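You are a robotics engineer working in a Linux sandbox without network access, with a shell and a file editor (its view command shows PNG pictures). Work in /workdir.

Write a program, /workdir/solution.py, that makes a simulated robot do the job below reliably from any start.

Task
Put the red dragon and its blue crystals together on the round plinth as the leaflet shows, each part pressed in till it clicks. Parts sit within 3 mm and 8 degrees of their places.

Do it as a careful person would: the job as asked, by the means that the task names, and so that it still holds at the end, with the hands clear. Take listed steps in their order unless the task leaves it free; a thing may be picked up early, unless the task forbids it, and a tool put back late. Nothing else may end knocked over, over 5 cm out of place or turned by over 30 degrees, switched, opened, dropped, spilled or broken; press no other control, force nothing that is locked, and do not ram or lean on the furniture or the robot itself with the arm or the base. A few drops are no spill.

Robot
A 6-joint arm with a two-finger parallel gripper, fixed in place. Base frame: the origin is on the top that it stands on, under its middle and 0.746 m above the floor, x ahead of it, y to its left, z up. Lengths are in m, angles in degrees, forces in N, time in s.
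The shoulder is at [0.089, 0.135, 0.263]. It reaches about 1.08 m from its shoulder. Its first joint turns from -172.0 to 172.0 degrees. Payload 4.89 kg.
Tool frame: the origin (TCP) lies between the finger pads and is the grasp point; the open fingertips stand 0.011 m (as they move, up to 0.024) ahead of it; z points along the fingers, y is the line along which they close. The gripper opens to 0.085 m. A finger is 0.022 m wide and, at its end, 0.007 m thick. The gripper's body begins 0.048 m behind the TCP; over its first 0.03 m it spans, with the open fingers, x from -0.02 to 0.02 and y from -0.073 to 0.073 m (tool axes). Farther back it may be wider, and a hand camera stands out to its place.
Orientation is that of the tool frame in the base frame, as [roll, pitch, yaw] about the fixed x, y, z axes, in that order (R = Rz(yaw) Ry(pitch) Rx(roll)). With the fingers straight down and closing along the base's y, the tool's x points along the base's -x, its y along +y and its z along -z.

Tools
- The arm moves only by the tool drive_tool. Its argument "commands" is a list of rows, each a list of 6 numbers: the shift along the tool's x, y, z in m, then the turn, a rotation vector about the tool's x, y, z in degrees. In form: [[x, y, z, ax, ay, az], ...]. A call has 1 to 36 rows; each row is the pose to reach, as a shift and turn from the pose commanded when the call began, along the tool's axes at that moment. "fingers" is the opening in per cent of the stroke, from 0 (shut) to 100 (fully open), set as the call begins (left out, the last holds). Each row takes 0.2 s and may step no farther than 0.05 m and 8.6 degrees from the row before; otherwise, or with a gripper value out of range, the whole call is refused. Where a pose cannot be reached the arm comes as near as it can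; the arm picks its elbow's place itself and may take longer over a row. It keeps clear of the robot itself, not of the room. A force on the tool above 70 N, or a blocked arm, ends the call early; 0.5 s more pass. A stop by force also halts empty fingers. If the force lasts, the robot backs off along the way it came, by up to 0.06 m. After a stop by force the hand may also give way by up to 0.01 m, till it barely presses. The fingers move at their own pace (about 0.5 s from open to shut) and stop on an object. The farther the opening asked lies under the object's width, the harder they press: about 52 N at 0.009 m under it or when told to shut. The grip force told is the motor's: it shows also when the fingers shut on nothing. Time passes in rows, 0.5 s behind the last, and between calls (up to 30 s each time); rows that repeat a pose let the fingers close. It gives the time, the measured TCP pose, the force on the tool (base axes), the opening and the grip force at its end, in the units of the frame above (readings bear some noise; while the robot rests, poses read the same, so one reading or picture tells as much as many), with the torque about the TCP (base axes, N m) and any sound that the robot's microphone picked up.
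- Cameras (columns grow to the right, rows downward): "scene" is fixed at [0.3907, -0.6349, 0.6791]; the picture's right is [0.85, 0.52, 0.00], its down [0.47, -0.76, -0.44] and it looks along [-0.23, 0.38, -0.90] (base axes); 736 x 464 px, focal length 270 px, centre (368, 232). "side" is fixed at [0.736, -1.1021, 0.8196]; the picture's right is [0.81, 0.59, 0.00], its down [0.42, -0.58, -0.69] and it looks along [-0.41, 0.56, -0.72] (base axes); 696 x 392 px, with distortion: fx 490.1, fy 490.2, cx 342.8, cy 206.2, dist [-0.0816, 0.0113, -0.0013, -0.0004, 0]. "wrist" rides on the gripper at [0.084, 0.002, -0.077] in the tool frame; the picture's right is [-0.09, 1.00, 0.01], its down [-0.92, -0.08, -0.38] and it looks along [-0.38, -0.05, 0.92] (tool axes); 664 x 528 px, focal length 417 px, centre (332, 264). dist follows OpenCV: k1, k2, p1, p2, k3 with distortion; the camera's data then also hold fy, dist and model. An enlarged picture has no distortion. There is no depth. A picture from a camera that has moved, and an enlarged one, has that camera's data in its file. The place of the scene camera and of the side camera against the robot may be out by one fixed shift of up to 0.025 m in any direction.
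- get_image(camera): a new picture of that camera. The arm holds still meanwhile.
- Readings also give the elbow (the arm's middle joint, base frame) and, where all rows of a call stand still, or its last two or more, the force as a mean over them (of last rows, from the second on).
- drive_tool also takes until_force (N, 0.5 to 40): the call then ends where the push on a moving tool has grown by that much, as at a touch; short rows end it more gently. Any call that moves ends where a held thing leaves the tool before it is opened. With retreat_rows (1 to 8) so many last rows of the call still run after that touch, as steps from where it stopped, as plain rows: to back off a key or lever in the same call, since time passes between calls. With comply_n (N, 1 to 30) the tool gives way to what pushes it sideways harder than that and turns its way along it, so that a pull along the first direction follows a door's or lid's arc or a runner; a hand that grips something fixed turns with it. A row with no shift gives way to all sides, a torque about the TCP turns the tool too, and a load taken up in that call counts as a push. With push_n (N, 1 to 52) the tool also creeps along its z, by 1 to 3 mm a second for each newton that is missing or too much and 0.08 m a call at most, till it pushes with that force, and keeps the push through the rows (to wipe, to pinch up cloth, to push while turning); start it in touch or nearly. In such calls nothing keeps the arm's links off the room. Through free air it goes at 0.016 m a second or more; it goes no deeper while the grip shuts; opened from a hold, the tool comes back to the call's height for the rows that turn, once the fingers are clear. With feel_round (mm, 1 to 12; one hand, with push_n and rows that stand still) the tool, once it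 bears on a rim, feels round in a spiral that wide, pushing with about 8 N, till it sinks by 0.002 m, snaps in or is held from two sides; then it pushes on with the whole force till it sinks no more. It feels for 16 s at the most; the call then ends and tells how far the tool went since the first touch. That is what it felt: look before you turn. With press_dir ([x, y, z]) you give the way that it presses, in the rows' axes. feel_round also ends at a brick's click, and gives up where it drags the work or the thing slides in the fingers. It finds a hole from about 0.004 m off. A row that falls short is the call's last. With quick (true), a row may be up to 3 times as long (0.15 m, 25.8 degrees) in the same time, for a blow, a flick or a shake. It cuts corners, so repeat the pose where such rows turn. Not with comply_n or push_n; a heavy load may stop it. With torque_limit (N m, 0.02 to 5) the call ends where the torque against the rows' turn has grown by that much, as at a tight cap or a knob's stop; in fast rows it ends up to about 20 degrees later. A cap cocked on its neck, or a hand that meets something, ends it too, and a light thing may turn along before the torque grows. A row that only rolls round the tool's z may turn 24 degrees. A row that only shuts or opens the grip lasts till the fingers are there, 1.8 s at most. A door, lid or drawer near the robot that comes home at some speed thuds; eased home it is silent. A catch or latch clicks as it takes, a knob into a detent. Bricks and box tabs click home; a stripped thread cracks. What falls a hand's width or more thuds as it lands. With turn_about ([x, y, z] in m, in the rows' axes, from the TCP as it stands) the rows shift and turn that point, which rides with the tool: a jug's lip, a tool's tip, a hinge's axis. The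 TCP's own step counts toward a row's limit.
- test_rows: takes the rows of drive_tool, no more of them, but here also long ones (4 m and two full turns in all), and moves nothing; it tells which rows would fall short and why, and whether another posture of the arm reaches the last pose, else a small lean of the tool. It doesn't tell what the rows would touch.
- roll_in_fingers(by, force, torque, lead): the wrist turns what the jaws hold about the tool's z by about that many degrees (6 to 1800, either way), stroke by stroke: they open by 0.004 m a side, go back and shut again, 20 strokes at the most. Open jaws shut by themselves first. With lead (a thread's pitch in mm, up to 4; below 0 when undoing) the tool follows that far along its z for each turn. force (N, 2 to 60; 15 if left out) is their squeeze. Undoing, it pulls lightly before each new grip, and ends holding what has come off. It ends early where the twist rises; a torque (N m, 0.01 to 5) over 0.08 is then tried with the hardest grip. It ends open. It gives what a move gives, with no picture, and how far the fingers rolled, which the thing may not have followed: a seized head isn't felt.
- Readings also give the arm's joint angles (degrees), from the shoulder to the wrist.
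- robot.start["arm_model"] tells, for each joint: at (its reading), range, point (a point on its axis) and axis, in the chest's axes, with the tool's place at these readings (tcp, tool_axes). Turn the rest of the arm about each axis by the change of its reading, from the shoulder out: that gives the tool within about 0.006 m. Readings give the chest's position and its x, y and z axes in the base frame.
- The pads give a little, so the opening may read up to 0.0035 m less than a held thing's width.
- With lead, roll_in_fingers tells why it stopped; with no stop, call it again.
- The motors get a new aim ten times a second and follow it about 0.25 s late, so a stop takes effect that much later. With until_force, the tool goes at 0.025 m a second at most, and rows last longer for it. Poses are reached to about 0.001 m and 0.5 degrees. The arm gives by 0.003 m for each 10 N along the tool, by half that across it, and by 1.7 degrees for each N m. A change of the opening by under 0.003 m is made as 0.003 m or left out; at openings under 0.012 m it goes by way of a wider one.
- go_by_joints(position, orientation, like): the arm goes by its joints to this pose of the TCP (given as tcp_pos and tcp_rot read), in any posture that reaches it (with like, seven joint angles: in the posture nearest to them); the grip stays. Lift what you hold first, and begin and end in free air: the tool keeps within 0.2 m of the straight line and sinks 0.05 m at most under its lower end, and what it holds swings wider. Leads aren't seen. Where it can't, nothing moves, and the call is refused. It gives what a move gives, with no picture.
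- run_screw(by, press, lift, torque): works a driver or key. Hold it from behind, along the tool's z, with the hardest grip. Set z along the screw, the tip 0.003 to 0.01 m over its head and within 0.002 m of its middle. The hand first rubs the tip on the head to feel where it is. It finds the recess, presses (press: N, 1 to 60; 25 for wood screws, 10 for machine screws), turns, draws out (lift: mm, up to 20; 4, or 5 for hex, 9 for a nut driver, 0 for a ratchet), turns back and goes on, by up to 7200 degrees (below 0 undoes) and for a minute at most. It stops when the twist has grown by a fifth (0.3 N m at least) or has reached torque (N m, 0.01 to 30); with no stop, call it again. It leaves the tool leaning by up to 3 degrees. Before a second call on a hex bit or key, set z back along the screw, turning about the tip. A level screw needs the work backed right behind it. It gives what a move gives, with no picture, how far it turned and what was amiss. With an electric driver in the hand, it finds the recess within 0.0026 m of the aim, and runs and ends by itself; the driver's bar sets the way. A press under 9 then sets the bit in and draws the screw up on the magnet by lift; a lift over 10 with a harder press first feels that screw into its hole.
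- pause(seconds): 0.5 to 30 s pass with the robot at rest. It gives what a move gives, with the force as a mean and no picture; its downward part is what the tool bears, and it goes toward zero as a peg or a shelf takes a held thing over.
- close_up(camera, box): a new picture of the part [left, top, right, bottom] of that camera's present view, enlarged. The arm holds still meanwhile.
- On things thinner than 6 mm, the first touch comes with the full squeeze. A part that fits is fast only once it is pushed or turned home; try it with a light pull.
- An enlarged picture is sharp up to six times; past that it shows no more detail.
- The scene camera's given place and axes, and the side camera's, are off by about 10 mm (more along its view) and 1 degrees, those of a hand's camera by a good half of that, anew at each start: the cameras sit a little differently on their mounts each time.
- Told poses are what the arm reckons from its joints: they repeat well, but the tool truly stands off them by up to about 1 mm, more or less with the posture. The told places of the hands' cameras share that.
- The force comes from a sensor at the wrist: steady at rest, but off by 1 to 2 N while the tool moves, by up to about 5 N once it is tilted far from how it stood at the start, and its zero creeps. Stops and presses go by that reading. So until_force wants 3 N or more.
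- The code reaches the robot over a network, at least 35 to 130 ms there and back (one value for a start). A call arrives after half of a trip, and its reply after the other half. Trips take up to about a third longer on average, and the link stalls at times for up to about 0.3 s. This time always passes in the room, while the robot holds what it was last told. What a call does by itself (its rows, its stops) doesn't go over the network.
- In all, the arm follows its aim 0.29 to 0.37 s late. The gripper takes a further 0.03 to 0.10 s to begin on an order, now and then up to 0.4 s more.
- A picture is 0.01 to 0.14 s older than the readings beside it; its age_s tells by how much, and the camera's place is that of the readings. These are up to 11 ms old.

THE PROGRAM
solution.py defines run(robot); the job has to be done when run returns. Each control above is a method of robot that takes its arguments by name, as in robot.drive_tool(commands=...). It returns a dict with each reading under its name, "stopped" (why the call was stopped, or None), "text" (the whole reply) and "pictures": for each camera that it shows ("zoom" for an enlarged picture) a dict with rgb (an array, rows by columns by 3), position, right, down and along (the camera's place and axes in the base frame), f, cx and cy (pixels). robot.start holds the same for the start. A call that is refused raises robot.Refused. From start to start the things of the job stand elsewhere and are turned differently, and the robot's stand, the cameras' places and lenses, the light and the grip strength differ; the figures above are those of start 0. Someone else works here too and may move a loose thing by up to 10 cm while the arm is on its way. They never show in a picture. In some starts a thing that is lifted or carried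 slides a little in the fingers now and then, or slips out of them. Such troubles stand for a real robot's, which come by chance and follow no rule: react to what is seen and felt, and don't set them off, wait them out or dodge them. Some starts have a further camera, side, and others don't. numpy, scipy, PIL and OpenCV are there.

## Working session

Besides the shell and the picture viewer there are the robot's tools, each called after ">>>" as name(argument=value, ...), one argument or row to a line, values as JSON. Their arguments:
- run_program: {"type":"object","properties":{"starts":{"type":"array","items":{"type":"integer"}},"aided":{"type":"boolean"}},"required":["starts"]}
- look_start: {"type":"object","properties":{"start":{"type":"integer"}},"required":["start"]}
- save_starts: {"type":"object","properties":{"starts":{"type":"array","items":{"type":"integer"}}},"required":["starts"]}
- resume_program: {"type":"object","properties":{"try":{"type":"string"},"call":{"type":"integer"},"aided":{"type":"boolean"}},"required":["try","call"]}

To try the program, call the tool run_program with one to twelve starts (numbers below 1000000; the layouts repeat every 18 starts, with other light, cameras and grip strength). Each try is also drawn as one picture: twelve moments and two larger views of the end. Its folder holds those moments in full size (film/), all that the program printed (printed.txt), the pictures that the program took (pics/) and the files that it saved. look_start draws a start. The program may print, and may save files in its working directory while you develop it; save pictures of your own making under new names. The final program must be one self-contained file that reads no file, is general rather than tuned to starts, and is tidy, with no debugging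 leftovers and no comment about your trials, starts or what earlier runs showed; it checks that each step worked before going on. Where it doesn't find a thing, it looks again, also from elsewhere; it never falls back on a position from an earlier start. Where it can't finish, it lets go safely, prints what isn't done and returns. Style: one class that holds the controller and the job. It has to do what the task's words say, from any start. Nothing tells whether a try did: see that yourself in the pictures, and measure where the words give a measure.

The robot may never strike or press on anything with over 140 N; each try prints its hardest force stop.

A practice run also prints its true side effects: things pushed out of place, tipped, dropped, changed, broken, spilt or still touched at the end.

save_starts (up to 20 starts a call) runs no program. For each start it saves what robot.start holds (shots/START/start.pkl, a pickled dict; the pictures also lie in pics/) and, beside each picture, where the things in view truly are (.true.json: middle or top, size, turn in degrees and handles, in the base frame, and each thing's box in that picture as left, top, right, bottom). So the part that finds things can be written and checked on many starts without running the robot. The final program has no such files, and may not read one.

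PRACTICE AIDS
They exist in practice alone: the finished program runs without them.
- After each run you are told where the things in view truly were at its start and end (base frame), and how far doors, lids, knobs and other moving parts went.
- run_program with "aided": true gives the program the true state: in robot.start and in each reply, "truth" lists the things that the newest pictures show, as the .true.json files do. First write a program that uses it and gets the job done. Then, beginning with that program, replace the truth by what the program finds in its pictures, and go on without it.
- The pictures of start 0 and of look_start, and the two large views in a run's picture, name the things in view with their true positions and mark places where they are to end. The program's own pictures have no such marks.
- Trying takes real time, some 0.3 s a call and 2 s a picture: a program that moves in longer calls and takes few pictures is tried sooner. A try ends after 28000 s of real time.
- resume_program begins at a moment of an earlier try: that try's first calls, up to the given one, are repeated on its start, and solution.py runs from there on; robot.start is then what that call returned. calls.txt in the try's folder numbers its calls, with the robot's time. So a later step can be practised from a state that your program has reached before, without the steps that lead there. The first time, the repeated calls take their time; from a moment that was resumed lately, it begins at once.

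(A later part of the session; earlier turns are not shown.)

```bash
cd /workdir && cat src/a_geometry.py src/b_shapes.py src/c_mesh.py src/d_edges.py
```

```text
from functools import cache, lru_cache
from itertools import islice, takewhile
from types import SimpleNamespace as Record

import cv2
import numpy as np
from scipy import ndimage
from scipy.interpolate import CubicSpline
from scipy.sparse.csgraph import dijkstra
from scipy.spatial import ConvexHull, cKDTree
from scipy.spatial.transform import Rotation

MM = 0.001
UP = np.array([0.0, 0.0, 1.0])


# ---------------------------------------------------------------- poses

def unit(v):
    v = np.asarray(v, float)
    return v / np.maximum(np.linalg.norm(v, axis=-1, keepdims=True), 1e-12)


def length(v):
    return np.linalg.norm(v, axis=-1)


def pose(axes=np.eye(3), place=(0, 0, 0)):
    T = np.eye(4)
    T[:3, :3], T[:3, 3] = axes, place
    return T


def shift(v):
    return pose(place=v)


def turn(degrees, about=(0, 0, 0)):
    """The turn by a rotation vector about a point."""
    R = cv2.Rodrigues(np.radians(np.asarray(degrees, float)))[0]
    return pose(R, about - R @ about)


def turn_of(T):
    return Rotation.from_matrix(T[:3, :3]).as_rotvec(degrees=True)


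def inverse(T):
    return pose(T[:3, :3].T, -T[:3, :3].T @ T[:3, 3])


def moved(T, points):
    return np.asarray(points) @ T[:3, :3].T + T[:3, 3]


def nudged(T, step, about=(0, 0, 0)):
    """T after a small step (mm, degrees) in its own axes."""
    return T @ shift(np.asarray(step[:3]) * MM) @ turn(step[3:6], about)


def apart(A, B):
    """Distance and angle between two poses."""
    return length(A[:3, 3] - B[:3, 3]), length(turn_of(inverse(A) @ B))


def angle(a, b):
    return np.degrees(np.arccos(np.clip((unit(a) * unit(b)).sum(-1), -1, 1)))


def heading(v):
    return np.degrees(np.arctan2(v[1], v[0]))


def level(place, yaw):
    return shift(place) @ turn(UP * yaw)


def directions(count):
    """Evenly spread unit vectors."""
    k = np.arange(count) + 0.5
    z, around = 1 - 2 * k / count, k * np.pi * (3 - 5 ** 0.5)
    return np.c_[np.sqrt(1 - z * z) * np.cos(around), np.sqrt(1 - z * z) * np.sin(around), z]
# ---------------------------------------------------------------- the kit, in mm at full size

# A solid is a kind, a colour, the sides (x or -x) that it stands on, and cross-sections: x, y, z and half widths.
NOTHING, RED, GREY, IVORY, YELLOW, BLUE, SKIN, HOLE, BLACK, WOOD, VAGUE = range(11)
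ONE, BOTH = (1,), (1, -1)
WINGS, RACKS = ("right wing", "left wing"), ("right rack", "left rack")
WING = [
    ("block", GREY, ONE, [[0, 0, -10.5, 2.1, 2.1], [0, 0, -8.9, 3.7, 3.7], [0, 0, 0, 3.7, 3.7]]),
    ("stack", RED, ONE, [[0, 0, 0, 8.3], [0.7, 0, 11.1, 7.4]]),
    ("tube", RED, ONE, [[0.2, 0.1, 7, 6.9], [4.1, 0.9, 37, 6.1], [11, -0.1, 66, 5.8]]),
    ("ball", RED, ONE, [[11.9, -0.4, 69.7, 6.4, 6.3, 6.5]]),
    ("cone", IVORY, ONE, [[12.6, 0.6, 71, 3.1], [9.7, -2.8, 82.3, 0.2]]),
    ("tube", RED, ONE, [[11.9, -0.4, 69.7, 3.3], [38.4, 1.8, 88.9, 2.3], [65.7, 4.1, 103.7, 1.1]]),
    ("tube", RED, ONE, [[11.9, -0.4, 69.7, 3.3], [58.8, 4.8, 73.8, 2.3], [109.5, 10.7, 73, 1.2]]),
    ("tube", RED, ONE, [[11.9, -0.4, 69.7, 3.2], [58, 6.9, 51.4, 2.2], [101.9, 14, 29, 1.1]]),
    ("tube", RED, ONE, [[11.9, -0.4, 69.7, 3.3], [34, 4.6, 42.5, 2.2], [56.3, 9.8, 9.6, 1.1]]),
    ("sheet", SKIN, ONE, [[11.9, -0.4, 69.7], [65.7, 4.1, 103.7], [68.6, 5.2, 91], [88.1, 8, 77.1], [89.2, 8, 74.4],
                          [109.5, 10.7, 73], [92.7, 9.9, 60.5], [90.9, 11.3, 43.9], [97.8, 13.1, 33.5], [101.9, 14, 29],
                          [81.8, 11.4, 30.2], [66.4, 9.7, 26.6], [57.6, 9.4, 17.2], [56.3, 9.8, 9.6], [42.9, 7.4, 16.8],
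                          [29.2, 5.1, 20.5], [18, 3.5, 19.7], [3, 1.7, 12.4]]),
]
SOLIDS = {
    "left wing": WING,
    "right wing": [(kind, colour, (-1,), rows) for kind, colour, _, rows in WING],
    "plinth": [
        ("disc", BLACK, ONE, [[0, 0, 0, 89], [0, 0, 1.5, 89], [0, 0, 11.9, 87], [0, 0, 18.3, 87]]),
        ("block", GREY, ONE, [[0, 0, 18.3, 52.3, 65], [0, 0, 27.5, 52.3, 65]]),
        ("block", HOLE, ONE, [[0, 8.4, 27, 30, 44.6], [0, 8.4, 27.52, 30, 44.6]]),
        ("block", HOLE, ONE, [[37.7, -51.3, 27, 11.1, 11.1], [37.7, -51.3, 27.52, 11.1, 11.1]]),
        ("block", VAGUE, BOTH, [[60, 0, 18.3, 11.5, 55], [58, 0, 29, 10, 53]]),
        ("block", VAGUE, ONE, [[0, 71, 18.3, 38, 8], [0, 71, 25.5, 36, 6]]),
        ("block", VAGUE, ONE, [[0, -71, 18.3, 38, 8], [0, -71, 25.5, 36, 6]]),
    ],
    "crystal": [
        ("block", GREY, ONE, [[0, 0, 0, 8.9, 8.9], [0, 0, 1.6, 10.5, 10.5], [0, 0, 16.3, 10.5, 10.5],
                              [0, 0, 17.9, 8.9, 8.9]]),
        ("cone", BLUE, ONE, [[0, 0, 17, 5.6], [0, 0, 44.2, 5.6], [0, 0, 50.3, 0.1]]),
        ("cone", BLUE, BOTH, [[5.1, 0, 17, 3.5], [7.4, 0, 29.7, 3.5], [8, 0, 35.5, 0.1]]),
        ("cone", BLUE, ONE, [[0, 5.1, 17, 3.5], [0, 7.4, 29.7, 3.5], [0, 8, 35.5, 0.1]]),
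        ("cone", BLUE, ONE, [[0, -5.1, 17, 3.5], [0, -7.4, 29.7, 3.5], [0, -8, 35.5, 0.1]]),
    ],
    "body": [
        ("block", GREY, ONE, [[0, 0, 0, 27.6, 42.4], [0, 0, 1.6, 29.2, 44], [0, 0, 9.5, 29.2, 44]]),
        ("tube", RED, ONE, [[0, -48.1, 50.3, 5.8, 6.6], [0, -38, 49.7, 15.9, 15.2], [0, -20, 48.1, 20.4, 20.6],
                            [0, 2, 45.5, 18, 18], [0, 24, 43, 17.1, 17.2], [0, 40, 41.1, 12.1, 12.9],
                            [0, 49.2, 40, 6.2, 6.1]]),
        ("stack", RED, ONE, [[0, -31.3, 50, 15.1], [0, -31.4, 75.6, 11.9]]),
        ("stack", RED, BOTH, [[6.4, -2.4, 46, 11], [14.7, -2.1, 58, 9.5], [14.7, -2.1, 71.4, 8.4]]),
        ("stack", RED, ONE, [[0, 36.6, 43, 11.6], [0, 35.5, 60.9, 10.4]]),
        ("block", HOLE, ONE, [[0, -31.4, 75.1, 3.9, 3.9], [0, -31.4, 75.62, 3.9, 3.9]]),
        ("block", HOLE, BOTH, [[14.7, -2.1, 70.9, 3.9, 3.9], [14.7, -2.1, 71.42, 3.9, 3.9]]),
        ("block", HOLE, ONE, [[0, 35.5, 60.4, 3.9, 3.9], [0, 35.5, 60.92, 3.9, 3.9]]),
        ("tube", RED, BOTH, [[14.6, -23.1, 43.9, 9.4], [20.4, -17.9, 34.2, 7.4], [22.5, -20, 21.9, 5.7],
                             [19.9, -28.4, 11.7, 4.8]]),
        ("tube", RED, BOTH, [[13.6, 29.1, 37.8, 10.5], [19.8, 15.7, 32, 8.5], [21.9, 17.5, 21.4, 6.5],
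                             [21.1, 28.7, 12.2, 4.2]]),
        ("ball", RED, BOTH, [[19.9, -31.3, 12.7, 6.2, 7.6, 3.8]]),
        ("ball", RED, BOTH, [[21, 25.6, 12.6, 6, 7.6, 3.6]]),
        ("cone", IVORY, ONE, [[0, 11.3, 59.1, 2.6], [0, 14.8, 67.7, 0.2]]),
        ("cone", IVORY, ONE, [[0, 18.1, 58, 3.1], [0, 22.2, 67.6, 0.2]]),
        ("ball", YELLOW, ONE, [[0, -43.9, 45.1, 10.3, 7.3, 4.7]]),
        ("ball", YELLOW, ONE, [[0, -39.3, 38.6, 9, 5.6, 4]]),
        ("ball", YELLOW, ONE, [[0, -28.5, 32.8, 10.3, 7, 4.4]]),
        ("ball", YELLOW, ONE, [[0, -5.3, 30.1, 10, 6.6, 3.7]]),
        ("ball", YELLOW, ONE, [[0, 6.2, 30.4, 9.9, 6.4, 4.1]]),
    ],
    "tail": [
        ("block", GREY, ONE, [[0, 0, -10.5, 2.1, 2.1], [0, 0, -8.9, 3.7, 3.7], [0, 0, 0, 3.7, 3.7]]),
        ("stack", RED, ONE, [[0, 0, 0, 10.5], [0.2, 3.3, 14.7, 9.9]]),
        ("tube", RED, ONE, [[0, 0.9, 11.6, 9], [0.5, 8.1, 19.6, 8.6], [1, 20.9, 23.3, 7.8], [3.5, 35.6, 23.1, 6.8],
                            [9.6, 49.1, 23.6, 5.8], [21.9, 61.8, 30.1, 4.6], [35.3, 66.3, 45.8, 3.3],
                            [38, 61.9, 59.3, 2.2]]),
        ("cone", IVORY, ONE, [[37, 61.8, 56.1, 0.5, 0.5], [38.2, 61.6, 61.9, 6.7, 2], [38.7, 58.7, 74.8, 0.1, 0.1]]),
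        ("cone", IVORY, ONE, [[0.6, 8.3, 26.4, 2.1], [1, 10, 32.6, 0.3]]),
        ("cone", IVORY, ONE, [[0.7, 18, 29, 2.1], [1.5, 19.6, 35.2, 0.3]]),
        ("cone", IVORY, ONE, [[2.1, 28.9, 28.8, 2.1], [2.5, 30.4, 34.9, 0.3]]),
        ("cone", IVORY, ONE, [[4.9, 39.7, 27.4, 2.1], [5.5, 41.4, 33.9, 0.3]]),
        ("cone", IVORY, ONE, [[10.2, 49.5, 27.2, 2.1], [10.8, 51.6, 34.1, 0.3]]),
    ],
    "neck": [
        ("block", GREY, ONE, [[0, 0, -10.5, 2.1, 2.1], [0, 0, -8.9, 3.7, 3.7], [0, 0, 0, 3.7, 3.7]]),
        ("stack", RED, ONE, [[0, 0, 0, 12], [0, -1, 11.6, 11.3], [0, -4.6, 23.1, 10.5], [0, -8.2, 34.7, 9.9],
                             [0, -8.4, 46.2, 9.4]]),
        ("block", HOLE, ONE, [[0, -8.4, 45.7, 3.9, 3.9], [0, -8.4, 46.22, 3.9, 3.9]]),
        ("ball", YELLOW, ONE, [[0, -9, 14.6, 6.9, 4.7, 5.2]]),
        ("ball", YELLOW, ONE, [[0, -11.7, 23.2, 6.9, 4.7, 5.2]]),
        ("ball", YELLOW, ONE, [[0, -14.4, 31.5, 6.9, 4.7, 5.2]]),
        ("ball", YELLOW, ONE, [[0, -15.3, 39.8, 6.9, 4.7, 5.2]]),
        ("cone", IVORY, ONE, [[0, 9.3, 6.5, 1.8], [0, 13.9, 9, 0.2]]),
        ("cone", IVORY, ONE, [[0, 8.5, 15.5, 1.8], [0, 12.7, 17.3, 0.2]]),
        ("cone", IVORY, ONE, [[0, 5.6, 23.7, 1.8], [0, 10.2, 25.7, 0.2]]),
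        ("cone", IVORY, ONE, [[0, 2.5, 31.8, 1.8], [0, 6.3, 32.9, 0.2]]),
        ("cone", IVORY, ONE, [[0, 0.7, 39.5, 1.8], [0, 6.5, 42.5, 0.2]]),
    ],
    "head": [
        ("block", GREY, ONE, [[0, 0, -10.5, 2.1, 2.1], [0, 0, -8.9, 3.7, 3.7], [0, 0, 0, 3.7, 3.7]]),
        ("stack", RED, ONE, [[0, 0, 0, 9.4], [0, -0.7, 10, 10.4]]),
        ("ball", RED, ONE, [[0, -4.2, 14.6, 12.5, 15.6, 11.6]]),
        ("tube", RED, ONE, [[0, -8, 15.5, 9.9, 10.5], [0, -25, 15.9, 7.6, 7.6], [0, -44, 13.7, 5.4, 5.2]]),
        ("ball", RED, ONE, [[0, -42.9, 14.7, 5.8, 4, 4.6]]),
        ("tube", YELLOW, ONE, [[0, -7, 9.3, 6.7, 6.9], [0, -22, 6.3, 5, 5], [0, -38.9, 3.8, 2.9, 2.9]]),
        ("tube", IVORY, BOTH, [[6.3, 1, 22, 3.7], [9.5, 11.5, 28.2, 2.6], [10.5, 20, 39.9, 0.4]]),
        ("cone", IVORY, BOTH, [[9.4, 4.2, 12.6, 2.2], [12.8, 11.8, 13.8, 0.2]]),
        ("ball", YELLOW, BOTH, [[9.1, -14.7, 19.4, 2.5, 2.4, 2.4]]),
        ("ball", RED, BOTH, [[7.8, -13.7, 22.4, 3, 5, 1.7]]),
        ("cone", IVORY, BOTH, [[3.7, -41.9, 11.1, 1.3], [4.5, -41.9, 6.6, 0.2]]),
        ("cone", IVORY, BOTH, [[3.7, -37.7, 11.7, 1.4], [4.4, -37.7, 6.6, 0.2]]),
        ("cone", IVORY, BOTH, [[4.2, -31.4, 10.9, 1.1], [4.2, -31.5, 6.8, 0.2]]),
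        ("cone", IVORY, BOTH, [[4, -25.2, 12, 1.3], [4.5, -25.2, 7.2, 0.2]]),
    ],
}

# A rack's origin is on the table under its wing; its other holes are free to stand a part in.
RACK_TOP, RACK_ENDS = 24.7, {"right rack": 23, "left rack": 33.3}
RACK_HOLES = {"right rack": (-179,), "left rack": (-89.5, -179)}
for rack in RACKS:
    SOLIDS[rack] = [("block", WOOD, ONE, [[0, -89.5, z, 18, 89.5 + RACK_ENDS[rack]] for z in (0, RACK_TOP)])] + [
        ("block", HOLE, ONE, [[0, y, RACK_TOP + z, 3.9, 3.9] for z in (-0.5, 0.02)]) for y in RACK_HOLES[rack]]
SOLIDS["leaflet"] = [("block", IVORY, ONE, [[0, 0, 0, 212, 97], [0, 95, 268, 212, 2]])]
SOLIDS["stand"] = [("block", BLACK, ONE, [[6, -32, 0, 146, 183], [6, -32, 100, 146, 183]]),
                   ("disc", BLACK, ONE, [[-100, -160, 100, 30], [-100, -160, 450, 30]]),
                   ("disc", BLACK, ONE, [[60, 0, 100, 80], [60, 0, 340, 70]])]

# The leaflet's steps, with each part's place on the plinth; every part sits with the plinth's axes.
SEATS = {"crystal": (37.7, -51.3, 20.7), "body": (0, 8.4, 20.7), "tail": (0, 43.9, 81.6),
         "right wing": (-14.65, 6.3, 92.1), "left wing": (14.65, 6.3, 92.1), "neck": (0, -23, 96.3),
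         "head": (0, -31.4, 142.5)}
# ---------------------------------------------------------------- meshes

def rings_of(kind, rows):
    """The cross-sections of one solid, each a ring of points."""
    rows = np.array(rows, float)
    corners = np.array([[1, 1, 0], [-1, 1, 0], [-1, -1, 0], [1, -1, 0]])
    if kind == "block":
        return rows[:, None, :3] + corners * np.c_[rows[:, 3:5], rows[:, 2]][:, None]
    if kind == "sheet":
        return np.array([rows - [0, 0.9, 0], rows + [0, 0.9, 0]])
    sides = int(np.clip(4 * round(rows[:, 3].max() ** 0.5 * 1.5), 6, 64))
    around = np.arange(sides) * 2 * np.pi / sides
    circle = corners if kind == "bar" else np.c_[np.cos(around), np.sin(around), 0 * around]
    if kind == "ball":
        down = np.linspace(0.05, np.pi - 0.05, sides // 2 + 2)[:, None, None]
        return rows[0, :3] + rows[0, 3:] * (circle * np.sin(down) + UP * np.cos(down))
    if kind in ("tube", "stack") and len(rows) > 2:
        rows = CubicSpline(np.arange(len(rows)), rows, bc_type="natural")(np.arange(3 * len(rows) - 2) / 3)
    if kind in ("stack", "disc"):
        return rows[:, None, :3] + circle * rows[:, 3, None, None]
    rings, across = [], np.array([1.0, 0.01, 0.0])
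    for row, along in zip(rows, unit(np.gradient(rows[:, :3], axis=0))):
        across = unit(across - along * (across @ along))
        rings.append(row[:3] + circle[:, :1] * across * row[3] + circle[:, 1:2] * np.cross(along, across) * row[-1])
    return np.array(rings)


def mesh_of(solids, scale=1.0):
    """Triangles of a list of solids. Faces between which an edge can show lie in different patches."""
    points, faces, patches, colours = [], [], [], []
    for kind, colour, sides, rows in solids:
        for side in sides:
            rings = rings_of(kind, rows) * [side, 1, 1] * scale * MM
            count, n = rings.shape[:2]
            a = np.arange((count - 1) * n)
            b, fan = a - a % n + (a + 1) % n, np.arange(1, n - 1)
            new = np.r_[np.c_[a, b, b + n], np.c_[a, b + n, a + n], np.c_[0 * fan, fan + 1, fan],
                        np.c_[0 * fan, fan, fan + 1] + len(a)]
            rings = rings.reshape(-1, 3)
            if np.linalg.det(rings[new] - rings.mean(0)).sum() < 0:
                new = new[:, ::-1]
            wall = {"block": a, "disc": a // n}.get(kind, 0 * a) + 2
            patch = np.r_[wall, wall, 0 * fan, 0 * fan + 1] * (colour not in (HOLE, SKIN))
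            faces.append(new + sum(map(len, points)))
            patches.append(patch + len(colours))
            points.append(rings)
            colours += [colour] * (patch.max() + 1)
    return Record(points=np.concatenate(points), faces=np.concatenate(faces), patches=np.concatenate(patches),
                  colours=np.array(colours))


def joined(meshes, poses):
    """One mesh made of several, each at its pose."""
    points, patches = (np.cumsum([0] + [len(getattr(mesh, key)) for mesh in meshes]) for key in ("points", "colours"))
    return Record(points=np.concatenate([moved(T, mesh.points) for mesh, T in zip(meshes, poses)]),
                  faces=np.concatenate([mesh.faces + k for mesh, k in zip(meshes, points)]),
                  patches=np.concatenate([mesh.patches + k for mesh, k in zip(meshes, patches)]),
                  colours=np.concatenate([mesh.colours for mesh in meshes]))


def spread(counts):
    """For runs of these lengths: each element's run, and its place in that run."""
    counts = np.maximum(counts, 0).astype(int)
    run = np.repeat(np.arange(len(counts)), counts)
    return run, np.arange(len(run)) - (np.cumsum(counts) - counts)[run]


def to_pixels(view, seen):
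    """Pixels of points that are given in the camera's axes."""
    return seen[..., :2] / np.maximum(seen[..., 2:], 1e-3) * view.f + view.centre


def project(view, points):
    return to_pixels(view, moved(inverse(view.pose), points))


def rays(view, pixels):
    flat = (np.asarray(pixels, float) - view.centre) / view.f
    return np.concatenate([flat, np.ones_like(flat[..., :1])], -1) @ view.pose[:3, :3].T


def on_level(view, pixels, height):
    ray = rays(view, pixels)
    return view.pose[:3, 3] + ray * (height - view.pose[2, 3]) / np.minimum(ray[..., 2:], -1e-3)


def render(view, mesh, T):
    """For each pixel the face that shows there (-1 for none) and its inverse depth."""
    rows, columns = view.rgb.shape[:2]
    seen = moved(inverse(view.pose) @ T, mesh.points)
    corner = np.c_[to_pixels(view, seen), 1 / np.maximum(seen[:, 2], 1e-3)][mesh.faces]
    normal = np.cross(corner[:, 1] - corner[:, 0], corner[:, 2] - corner[:, 0])
    front = np.flatnonzero((normal[:, 2] < -1e-6) & (corner[:, :, 2].max(1) < 100))
    top = np.ceil(corner[front, :, 1].min(1)).clip(0, rows)
    run, step = spread(np.ceil(corner[front, :, 1].max(1)).clip(0, rows) - top)
    face, v = front[run], top[run] + step
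    a = corner[face]
    b = np.roll(a, 1, 1)
    crosses = (a[..., 1] <= v[:, None]) != (b[..., 1] <= v[:, None])
    cut = a[..., 0] + (v[:, None] - a[..., 1]) * (b - a)[..., 0] / np.where(crosses, (b - a)[..., 1], 1)
    left = np.ceil(np.where(crosses, cut, columns).min(1)).clip(0, columns)
    right = np.ceil(np.where(crosses, cut, 0).max(1)).clip(0, columns)
    slope = -normal[face, :2] / normal[face, 2:]
    first = a[:, 0, 2] + slope[:, 0] * (left - a[:, 0, 0]) + slope[:, 1] * (v - a[:, 0, 1])
    run, step = spread(right - left)
    pixel, near = (v * columns + left).astype(int)[run] + step, first[run] + slope[run, 0] * step
    nearest, shown = np.zeros(rows * columns), np.full(rows * columns, -1)
    np.maximum.at(nearest, pixel, near)
    wins = near == nearest[pixel]
    shown[pixel[wins]] = face[run[wins]]
    return shown.reshape(rows, columns), nearest.reshape(rows, columns)
# ---------------------------------------------------------------- fitting a mesh's edges to pictures

def redness(rgb):
    return np.log((rgb[..., 0] + 10.0) / (rgb[..., 1] + 10.0))


def blueness(rgb):
    return np.log((rgb[..., 2] + 10.0) / (rgb[..., 0] + 10.0))


def sample(image, pixels):
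    pixels = np.asarray(pixels, np.float32)
    return cv2.remap(image, pixels[..., 0], pixels[..., 1], cv2.INTER_LINEAR, borderMode=cv2.BORDER_REPLICATE)


def visible_edges(view, mesh, T, most=700):
    """Points on the edges that the mesh shows in a view, with the outward normal in the picture."""
    shown, near = render(view, mesh, T)
    patch = np.where(shown < 0, -1, mesh.patches[shown])
    inner, outer = [], []
    for step in np.eye(2, dtype=int):
        jump = abs(np.roll(near, -step, (0, 1)) - near)
        jump -= np.roll(jump, step, (0, 1)) + np.roll(jump, -step, (0, 1))
        differs = (patch != np.roll(patch, -step, (0, 1))) | (jump > 4 * MM * near * near)
        at = np.argwhere(differs[6:-6, 6:-6]) + 6
        mine = (near[tuple(at.T)] >= near[tuple((at + step).T)])[:, None]
        inner.append(np.where(mine, at, at + step))
        outer.append(np.where(mine, at + step, at))
    inner, outer = np.concatenate(inner), np.concatenate(outer)
    chosen = np.random.default_rng(0).permutation(len(inner))[:2 * most]
    inner, outer = inner[chosen], outer[chosen]
    within, beyond, depth = patch[tuple(inner.T)], patch[tuple(outer.T)], 1 / near[tuple(inner.T)]
    window = np.argwhere(np.ones((7, 7))) - 3
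    window = window[length(window) < 3.7]
    around = tuple((inner[:, None] + window).transpose(2, 0, 1))
    farther = near[around] < (1 / depth + near[tuple(outer.T)])[:, None] / 2
    inside = (patch[around] == within[:, None]) & ~(farther & (within == beyond)[:, None])
    outside = (patch[around] == beyond[:, None]) & ~inside
    normal = (outside * 1.0 - inside) @ window
    colour = np.c_[mesh.colours[within], np.where(beyond < 0, NOTHING, mesh.colours[beyond])]
    keep = (length(normal) > 42) & ((unit(normal) * (outer - inner)).sum(1) > 0.7) & (colour != VAGUE).all(1)
    keep &= ~(view.cover[around] * (depth[:, None] - 2 * MM) > 1).any(1)
    points = view.pose[:3, 3] + rays(view, (inner + outer)[:, ::-1] / 2) * depth[:, None]
    faces = np.c_[shown[tuple(inner.T)], shown[tuple(outer.T)]]
    return Record(points=moved(np.linalg.inv(T), points)[keep], normals=unit(normal)[keep, ::-1], colours=colour[keep],
                  faces=faces[keep], pixel=np.median(np.r_[depth, 0.3]) / view.f)


def match_edges(view, edges, pixels, reach):
    """Where the picture has each edge, searched along its normal, and how sure that is (0 to 1)."""
    half = int(reach) + 5
    steps = np.arange(-half, half + 1)
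    line = pixels[:, None] + edges.normals[:, None] * steps[:, None]
    along = (edges.normals[:, ::-1] * [1, -1])[:, None]
    profile = sum(sample(view.rgb, line + along * k) for k in (-1.5, 0, 1.5)) / 3
    slope = length(ndimage.gaussian_filter1d(profile, 1.0, 1, order=1))

    def fall(feature):
        return -5 * ndimage.gaussian_filter1d(feature, 2.0, 1, order=1)

    score = slope / (slope + 5)
    for colour, feature in ((RED, redness(profile) / 0.2), (BLUE, blueness(profile) / 0.3),
                            (HOLE, -np.log(profile.sum(2) + 20) / 0.1)):
        side = (edges.colours == colour) @ [1, -1]
        if colour == RED:
            side = side * ~np.isin(edges.colours, (SKIN, HOLE)).any(1)
        score *= np.where(side[:, None] == 0, 1, np.clip(fall(feature) * side[:, None], 0.03, 1))
    peak = (slope >= np.roll(slope, 1, 1)) & (slope > np.roll(slope, -1, 1)) & (abs(steps) <= reach + 1)
    best = (score * peak / (1 + (steps / reach) ** 2)).argmax(1).clip(1, 2 * half - 1)
    row = np.arange(len(best))
    a, b, c = (slope[row, best + k] for k in (-1, 0, 1))
    offset = steps[best] + np.clip(0.5 * (c - a) / np.maximum(2 * b - a - c, 1e-6), -1, 1)
    return pixels + edges.normals * offset[:, None], np.clip((score * peak)[row, best] * 2.2 - 0.3, 0, 1)


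def fit_edges(views, mesh, placed, doubt, reaches):
    """Refine the unknowns x of placed(x, k), the mesh's transform into the axes of view k.

    doubt holds each unknown's standard deviation about zero, reaches the search widths in mm.
    Returns x, its covariance and, for each view, the share of edges that are where they should be."""
    x, prior = np.zeros(len(doubt)), np.diag(1.0 / np.square(doubt))
    for stage, reach in enumerate(reaches):
        if stage % 2 == 0:
            edges = [visible_edges(view, mesh, view.pose @ placed(x, k)) for k, view in enumerate(views)]
        terms = []
        for k, (view, edge) in enumerate(zip(views, edges)):
            if len(edge.points) < 20:
                continue
            pixels = np.array([to_pixels(view, moved(placed(x + d, k), edge.points))
                               for d in np.eye(len(x) + 1, len(x), -1) * 1e-3])
            width = max(2.5, reach * MM / edge.pixel)
            found, sure = match_edges(view, edge, pixels[0], width)
            terms.append((((pixels[1:] - pixels[0]) * edge.normals).sum(2).T / 1e-3,
                          ((found - pixels[0]) * edge.normals).sum(1), sure, np.full(len(sure), width),
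                          np.full(len(sure), max(1.0, 0.3 * MM / edge.pixel))))
        if not terms:
            return x, np.diag(np.square(doubt)), 0.0
        slopes, misses, sure, width, close = map(np.concatenate, zip(*terms))
        step = np.zeros(len(x))
        for softness in (0.6, 0.4, 0.25, 0.25):
            weight = 0.1 * sure / (1 + ((misses - slopes @ step) / (softness * width)) ** 2) / close ** 2
            normal = slopes.T @ (slopes * weight[:, None]) + prior
            step = np.linalg.solve(normal, slopes.T @ (weight * misses) - prior @ x)
        x = x + step
    return x, np.linalg.inv(normal), np.mean((sure > 0.15) & (abs(misses - slopes @ step) < close))


def refine(views, shape, T, reaches=(3, 2, 1.2, 0.8, 0.5), doubt=(10, 10, 10, 20, 20, 20)):
    """The pose near T at which a shape's edges fit the views best."""
    cameras = [inverse(view.pose) for view in views]
    x, covariance, share = fit_edges(
        views, shape.mesh,
        lambda x, k: shift(np.r_[x[6 + 2 * k:][:2], 0] * MM) @ cameras[k] @ nudged(T, x, shape.middle),
        np.r_[doubt, np.repeat([view.doubt for view in views], 2)], reaches)
    return Record(pose=nudged(T, x, shape.middle), share=share, doubt=np.sqrt(covariance.diagonal()[:6]))
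```

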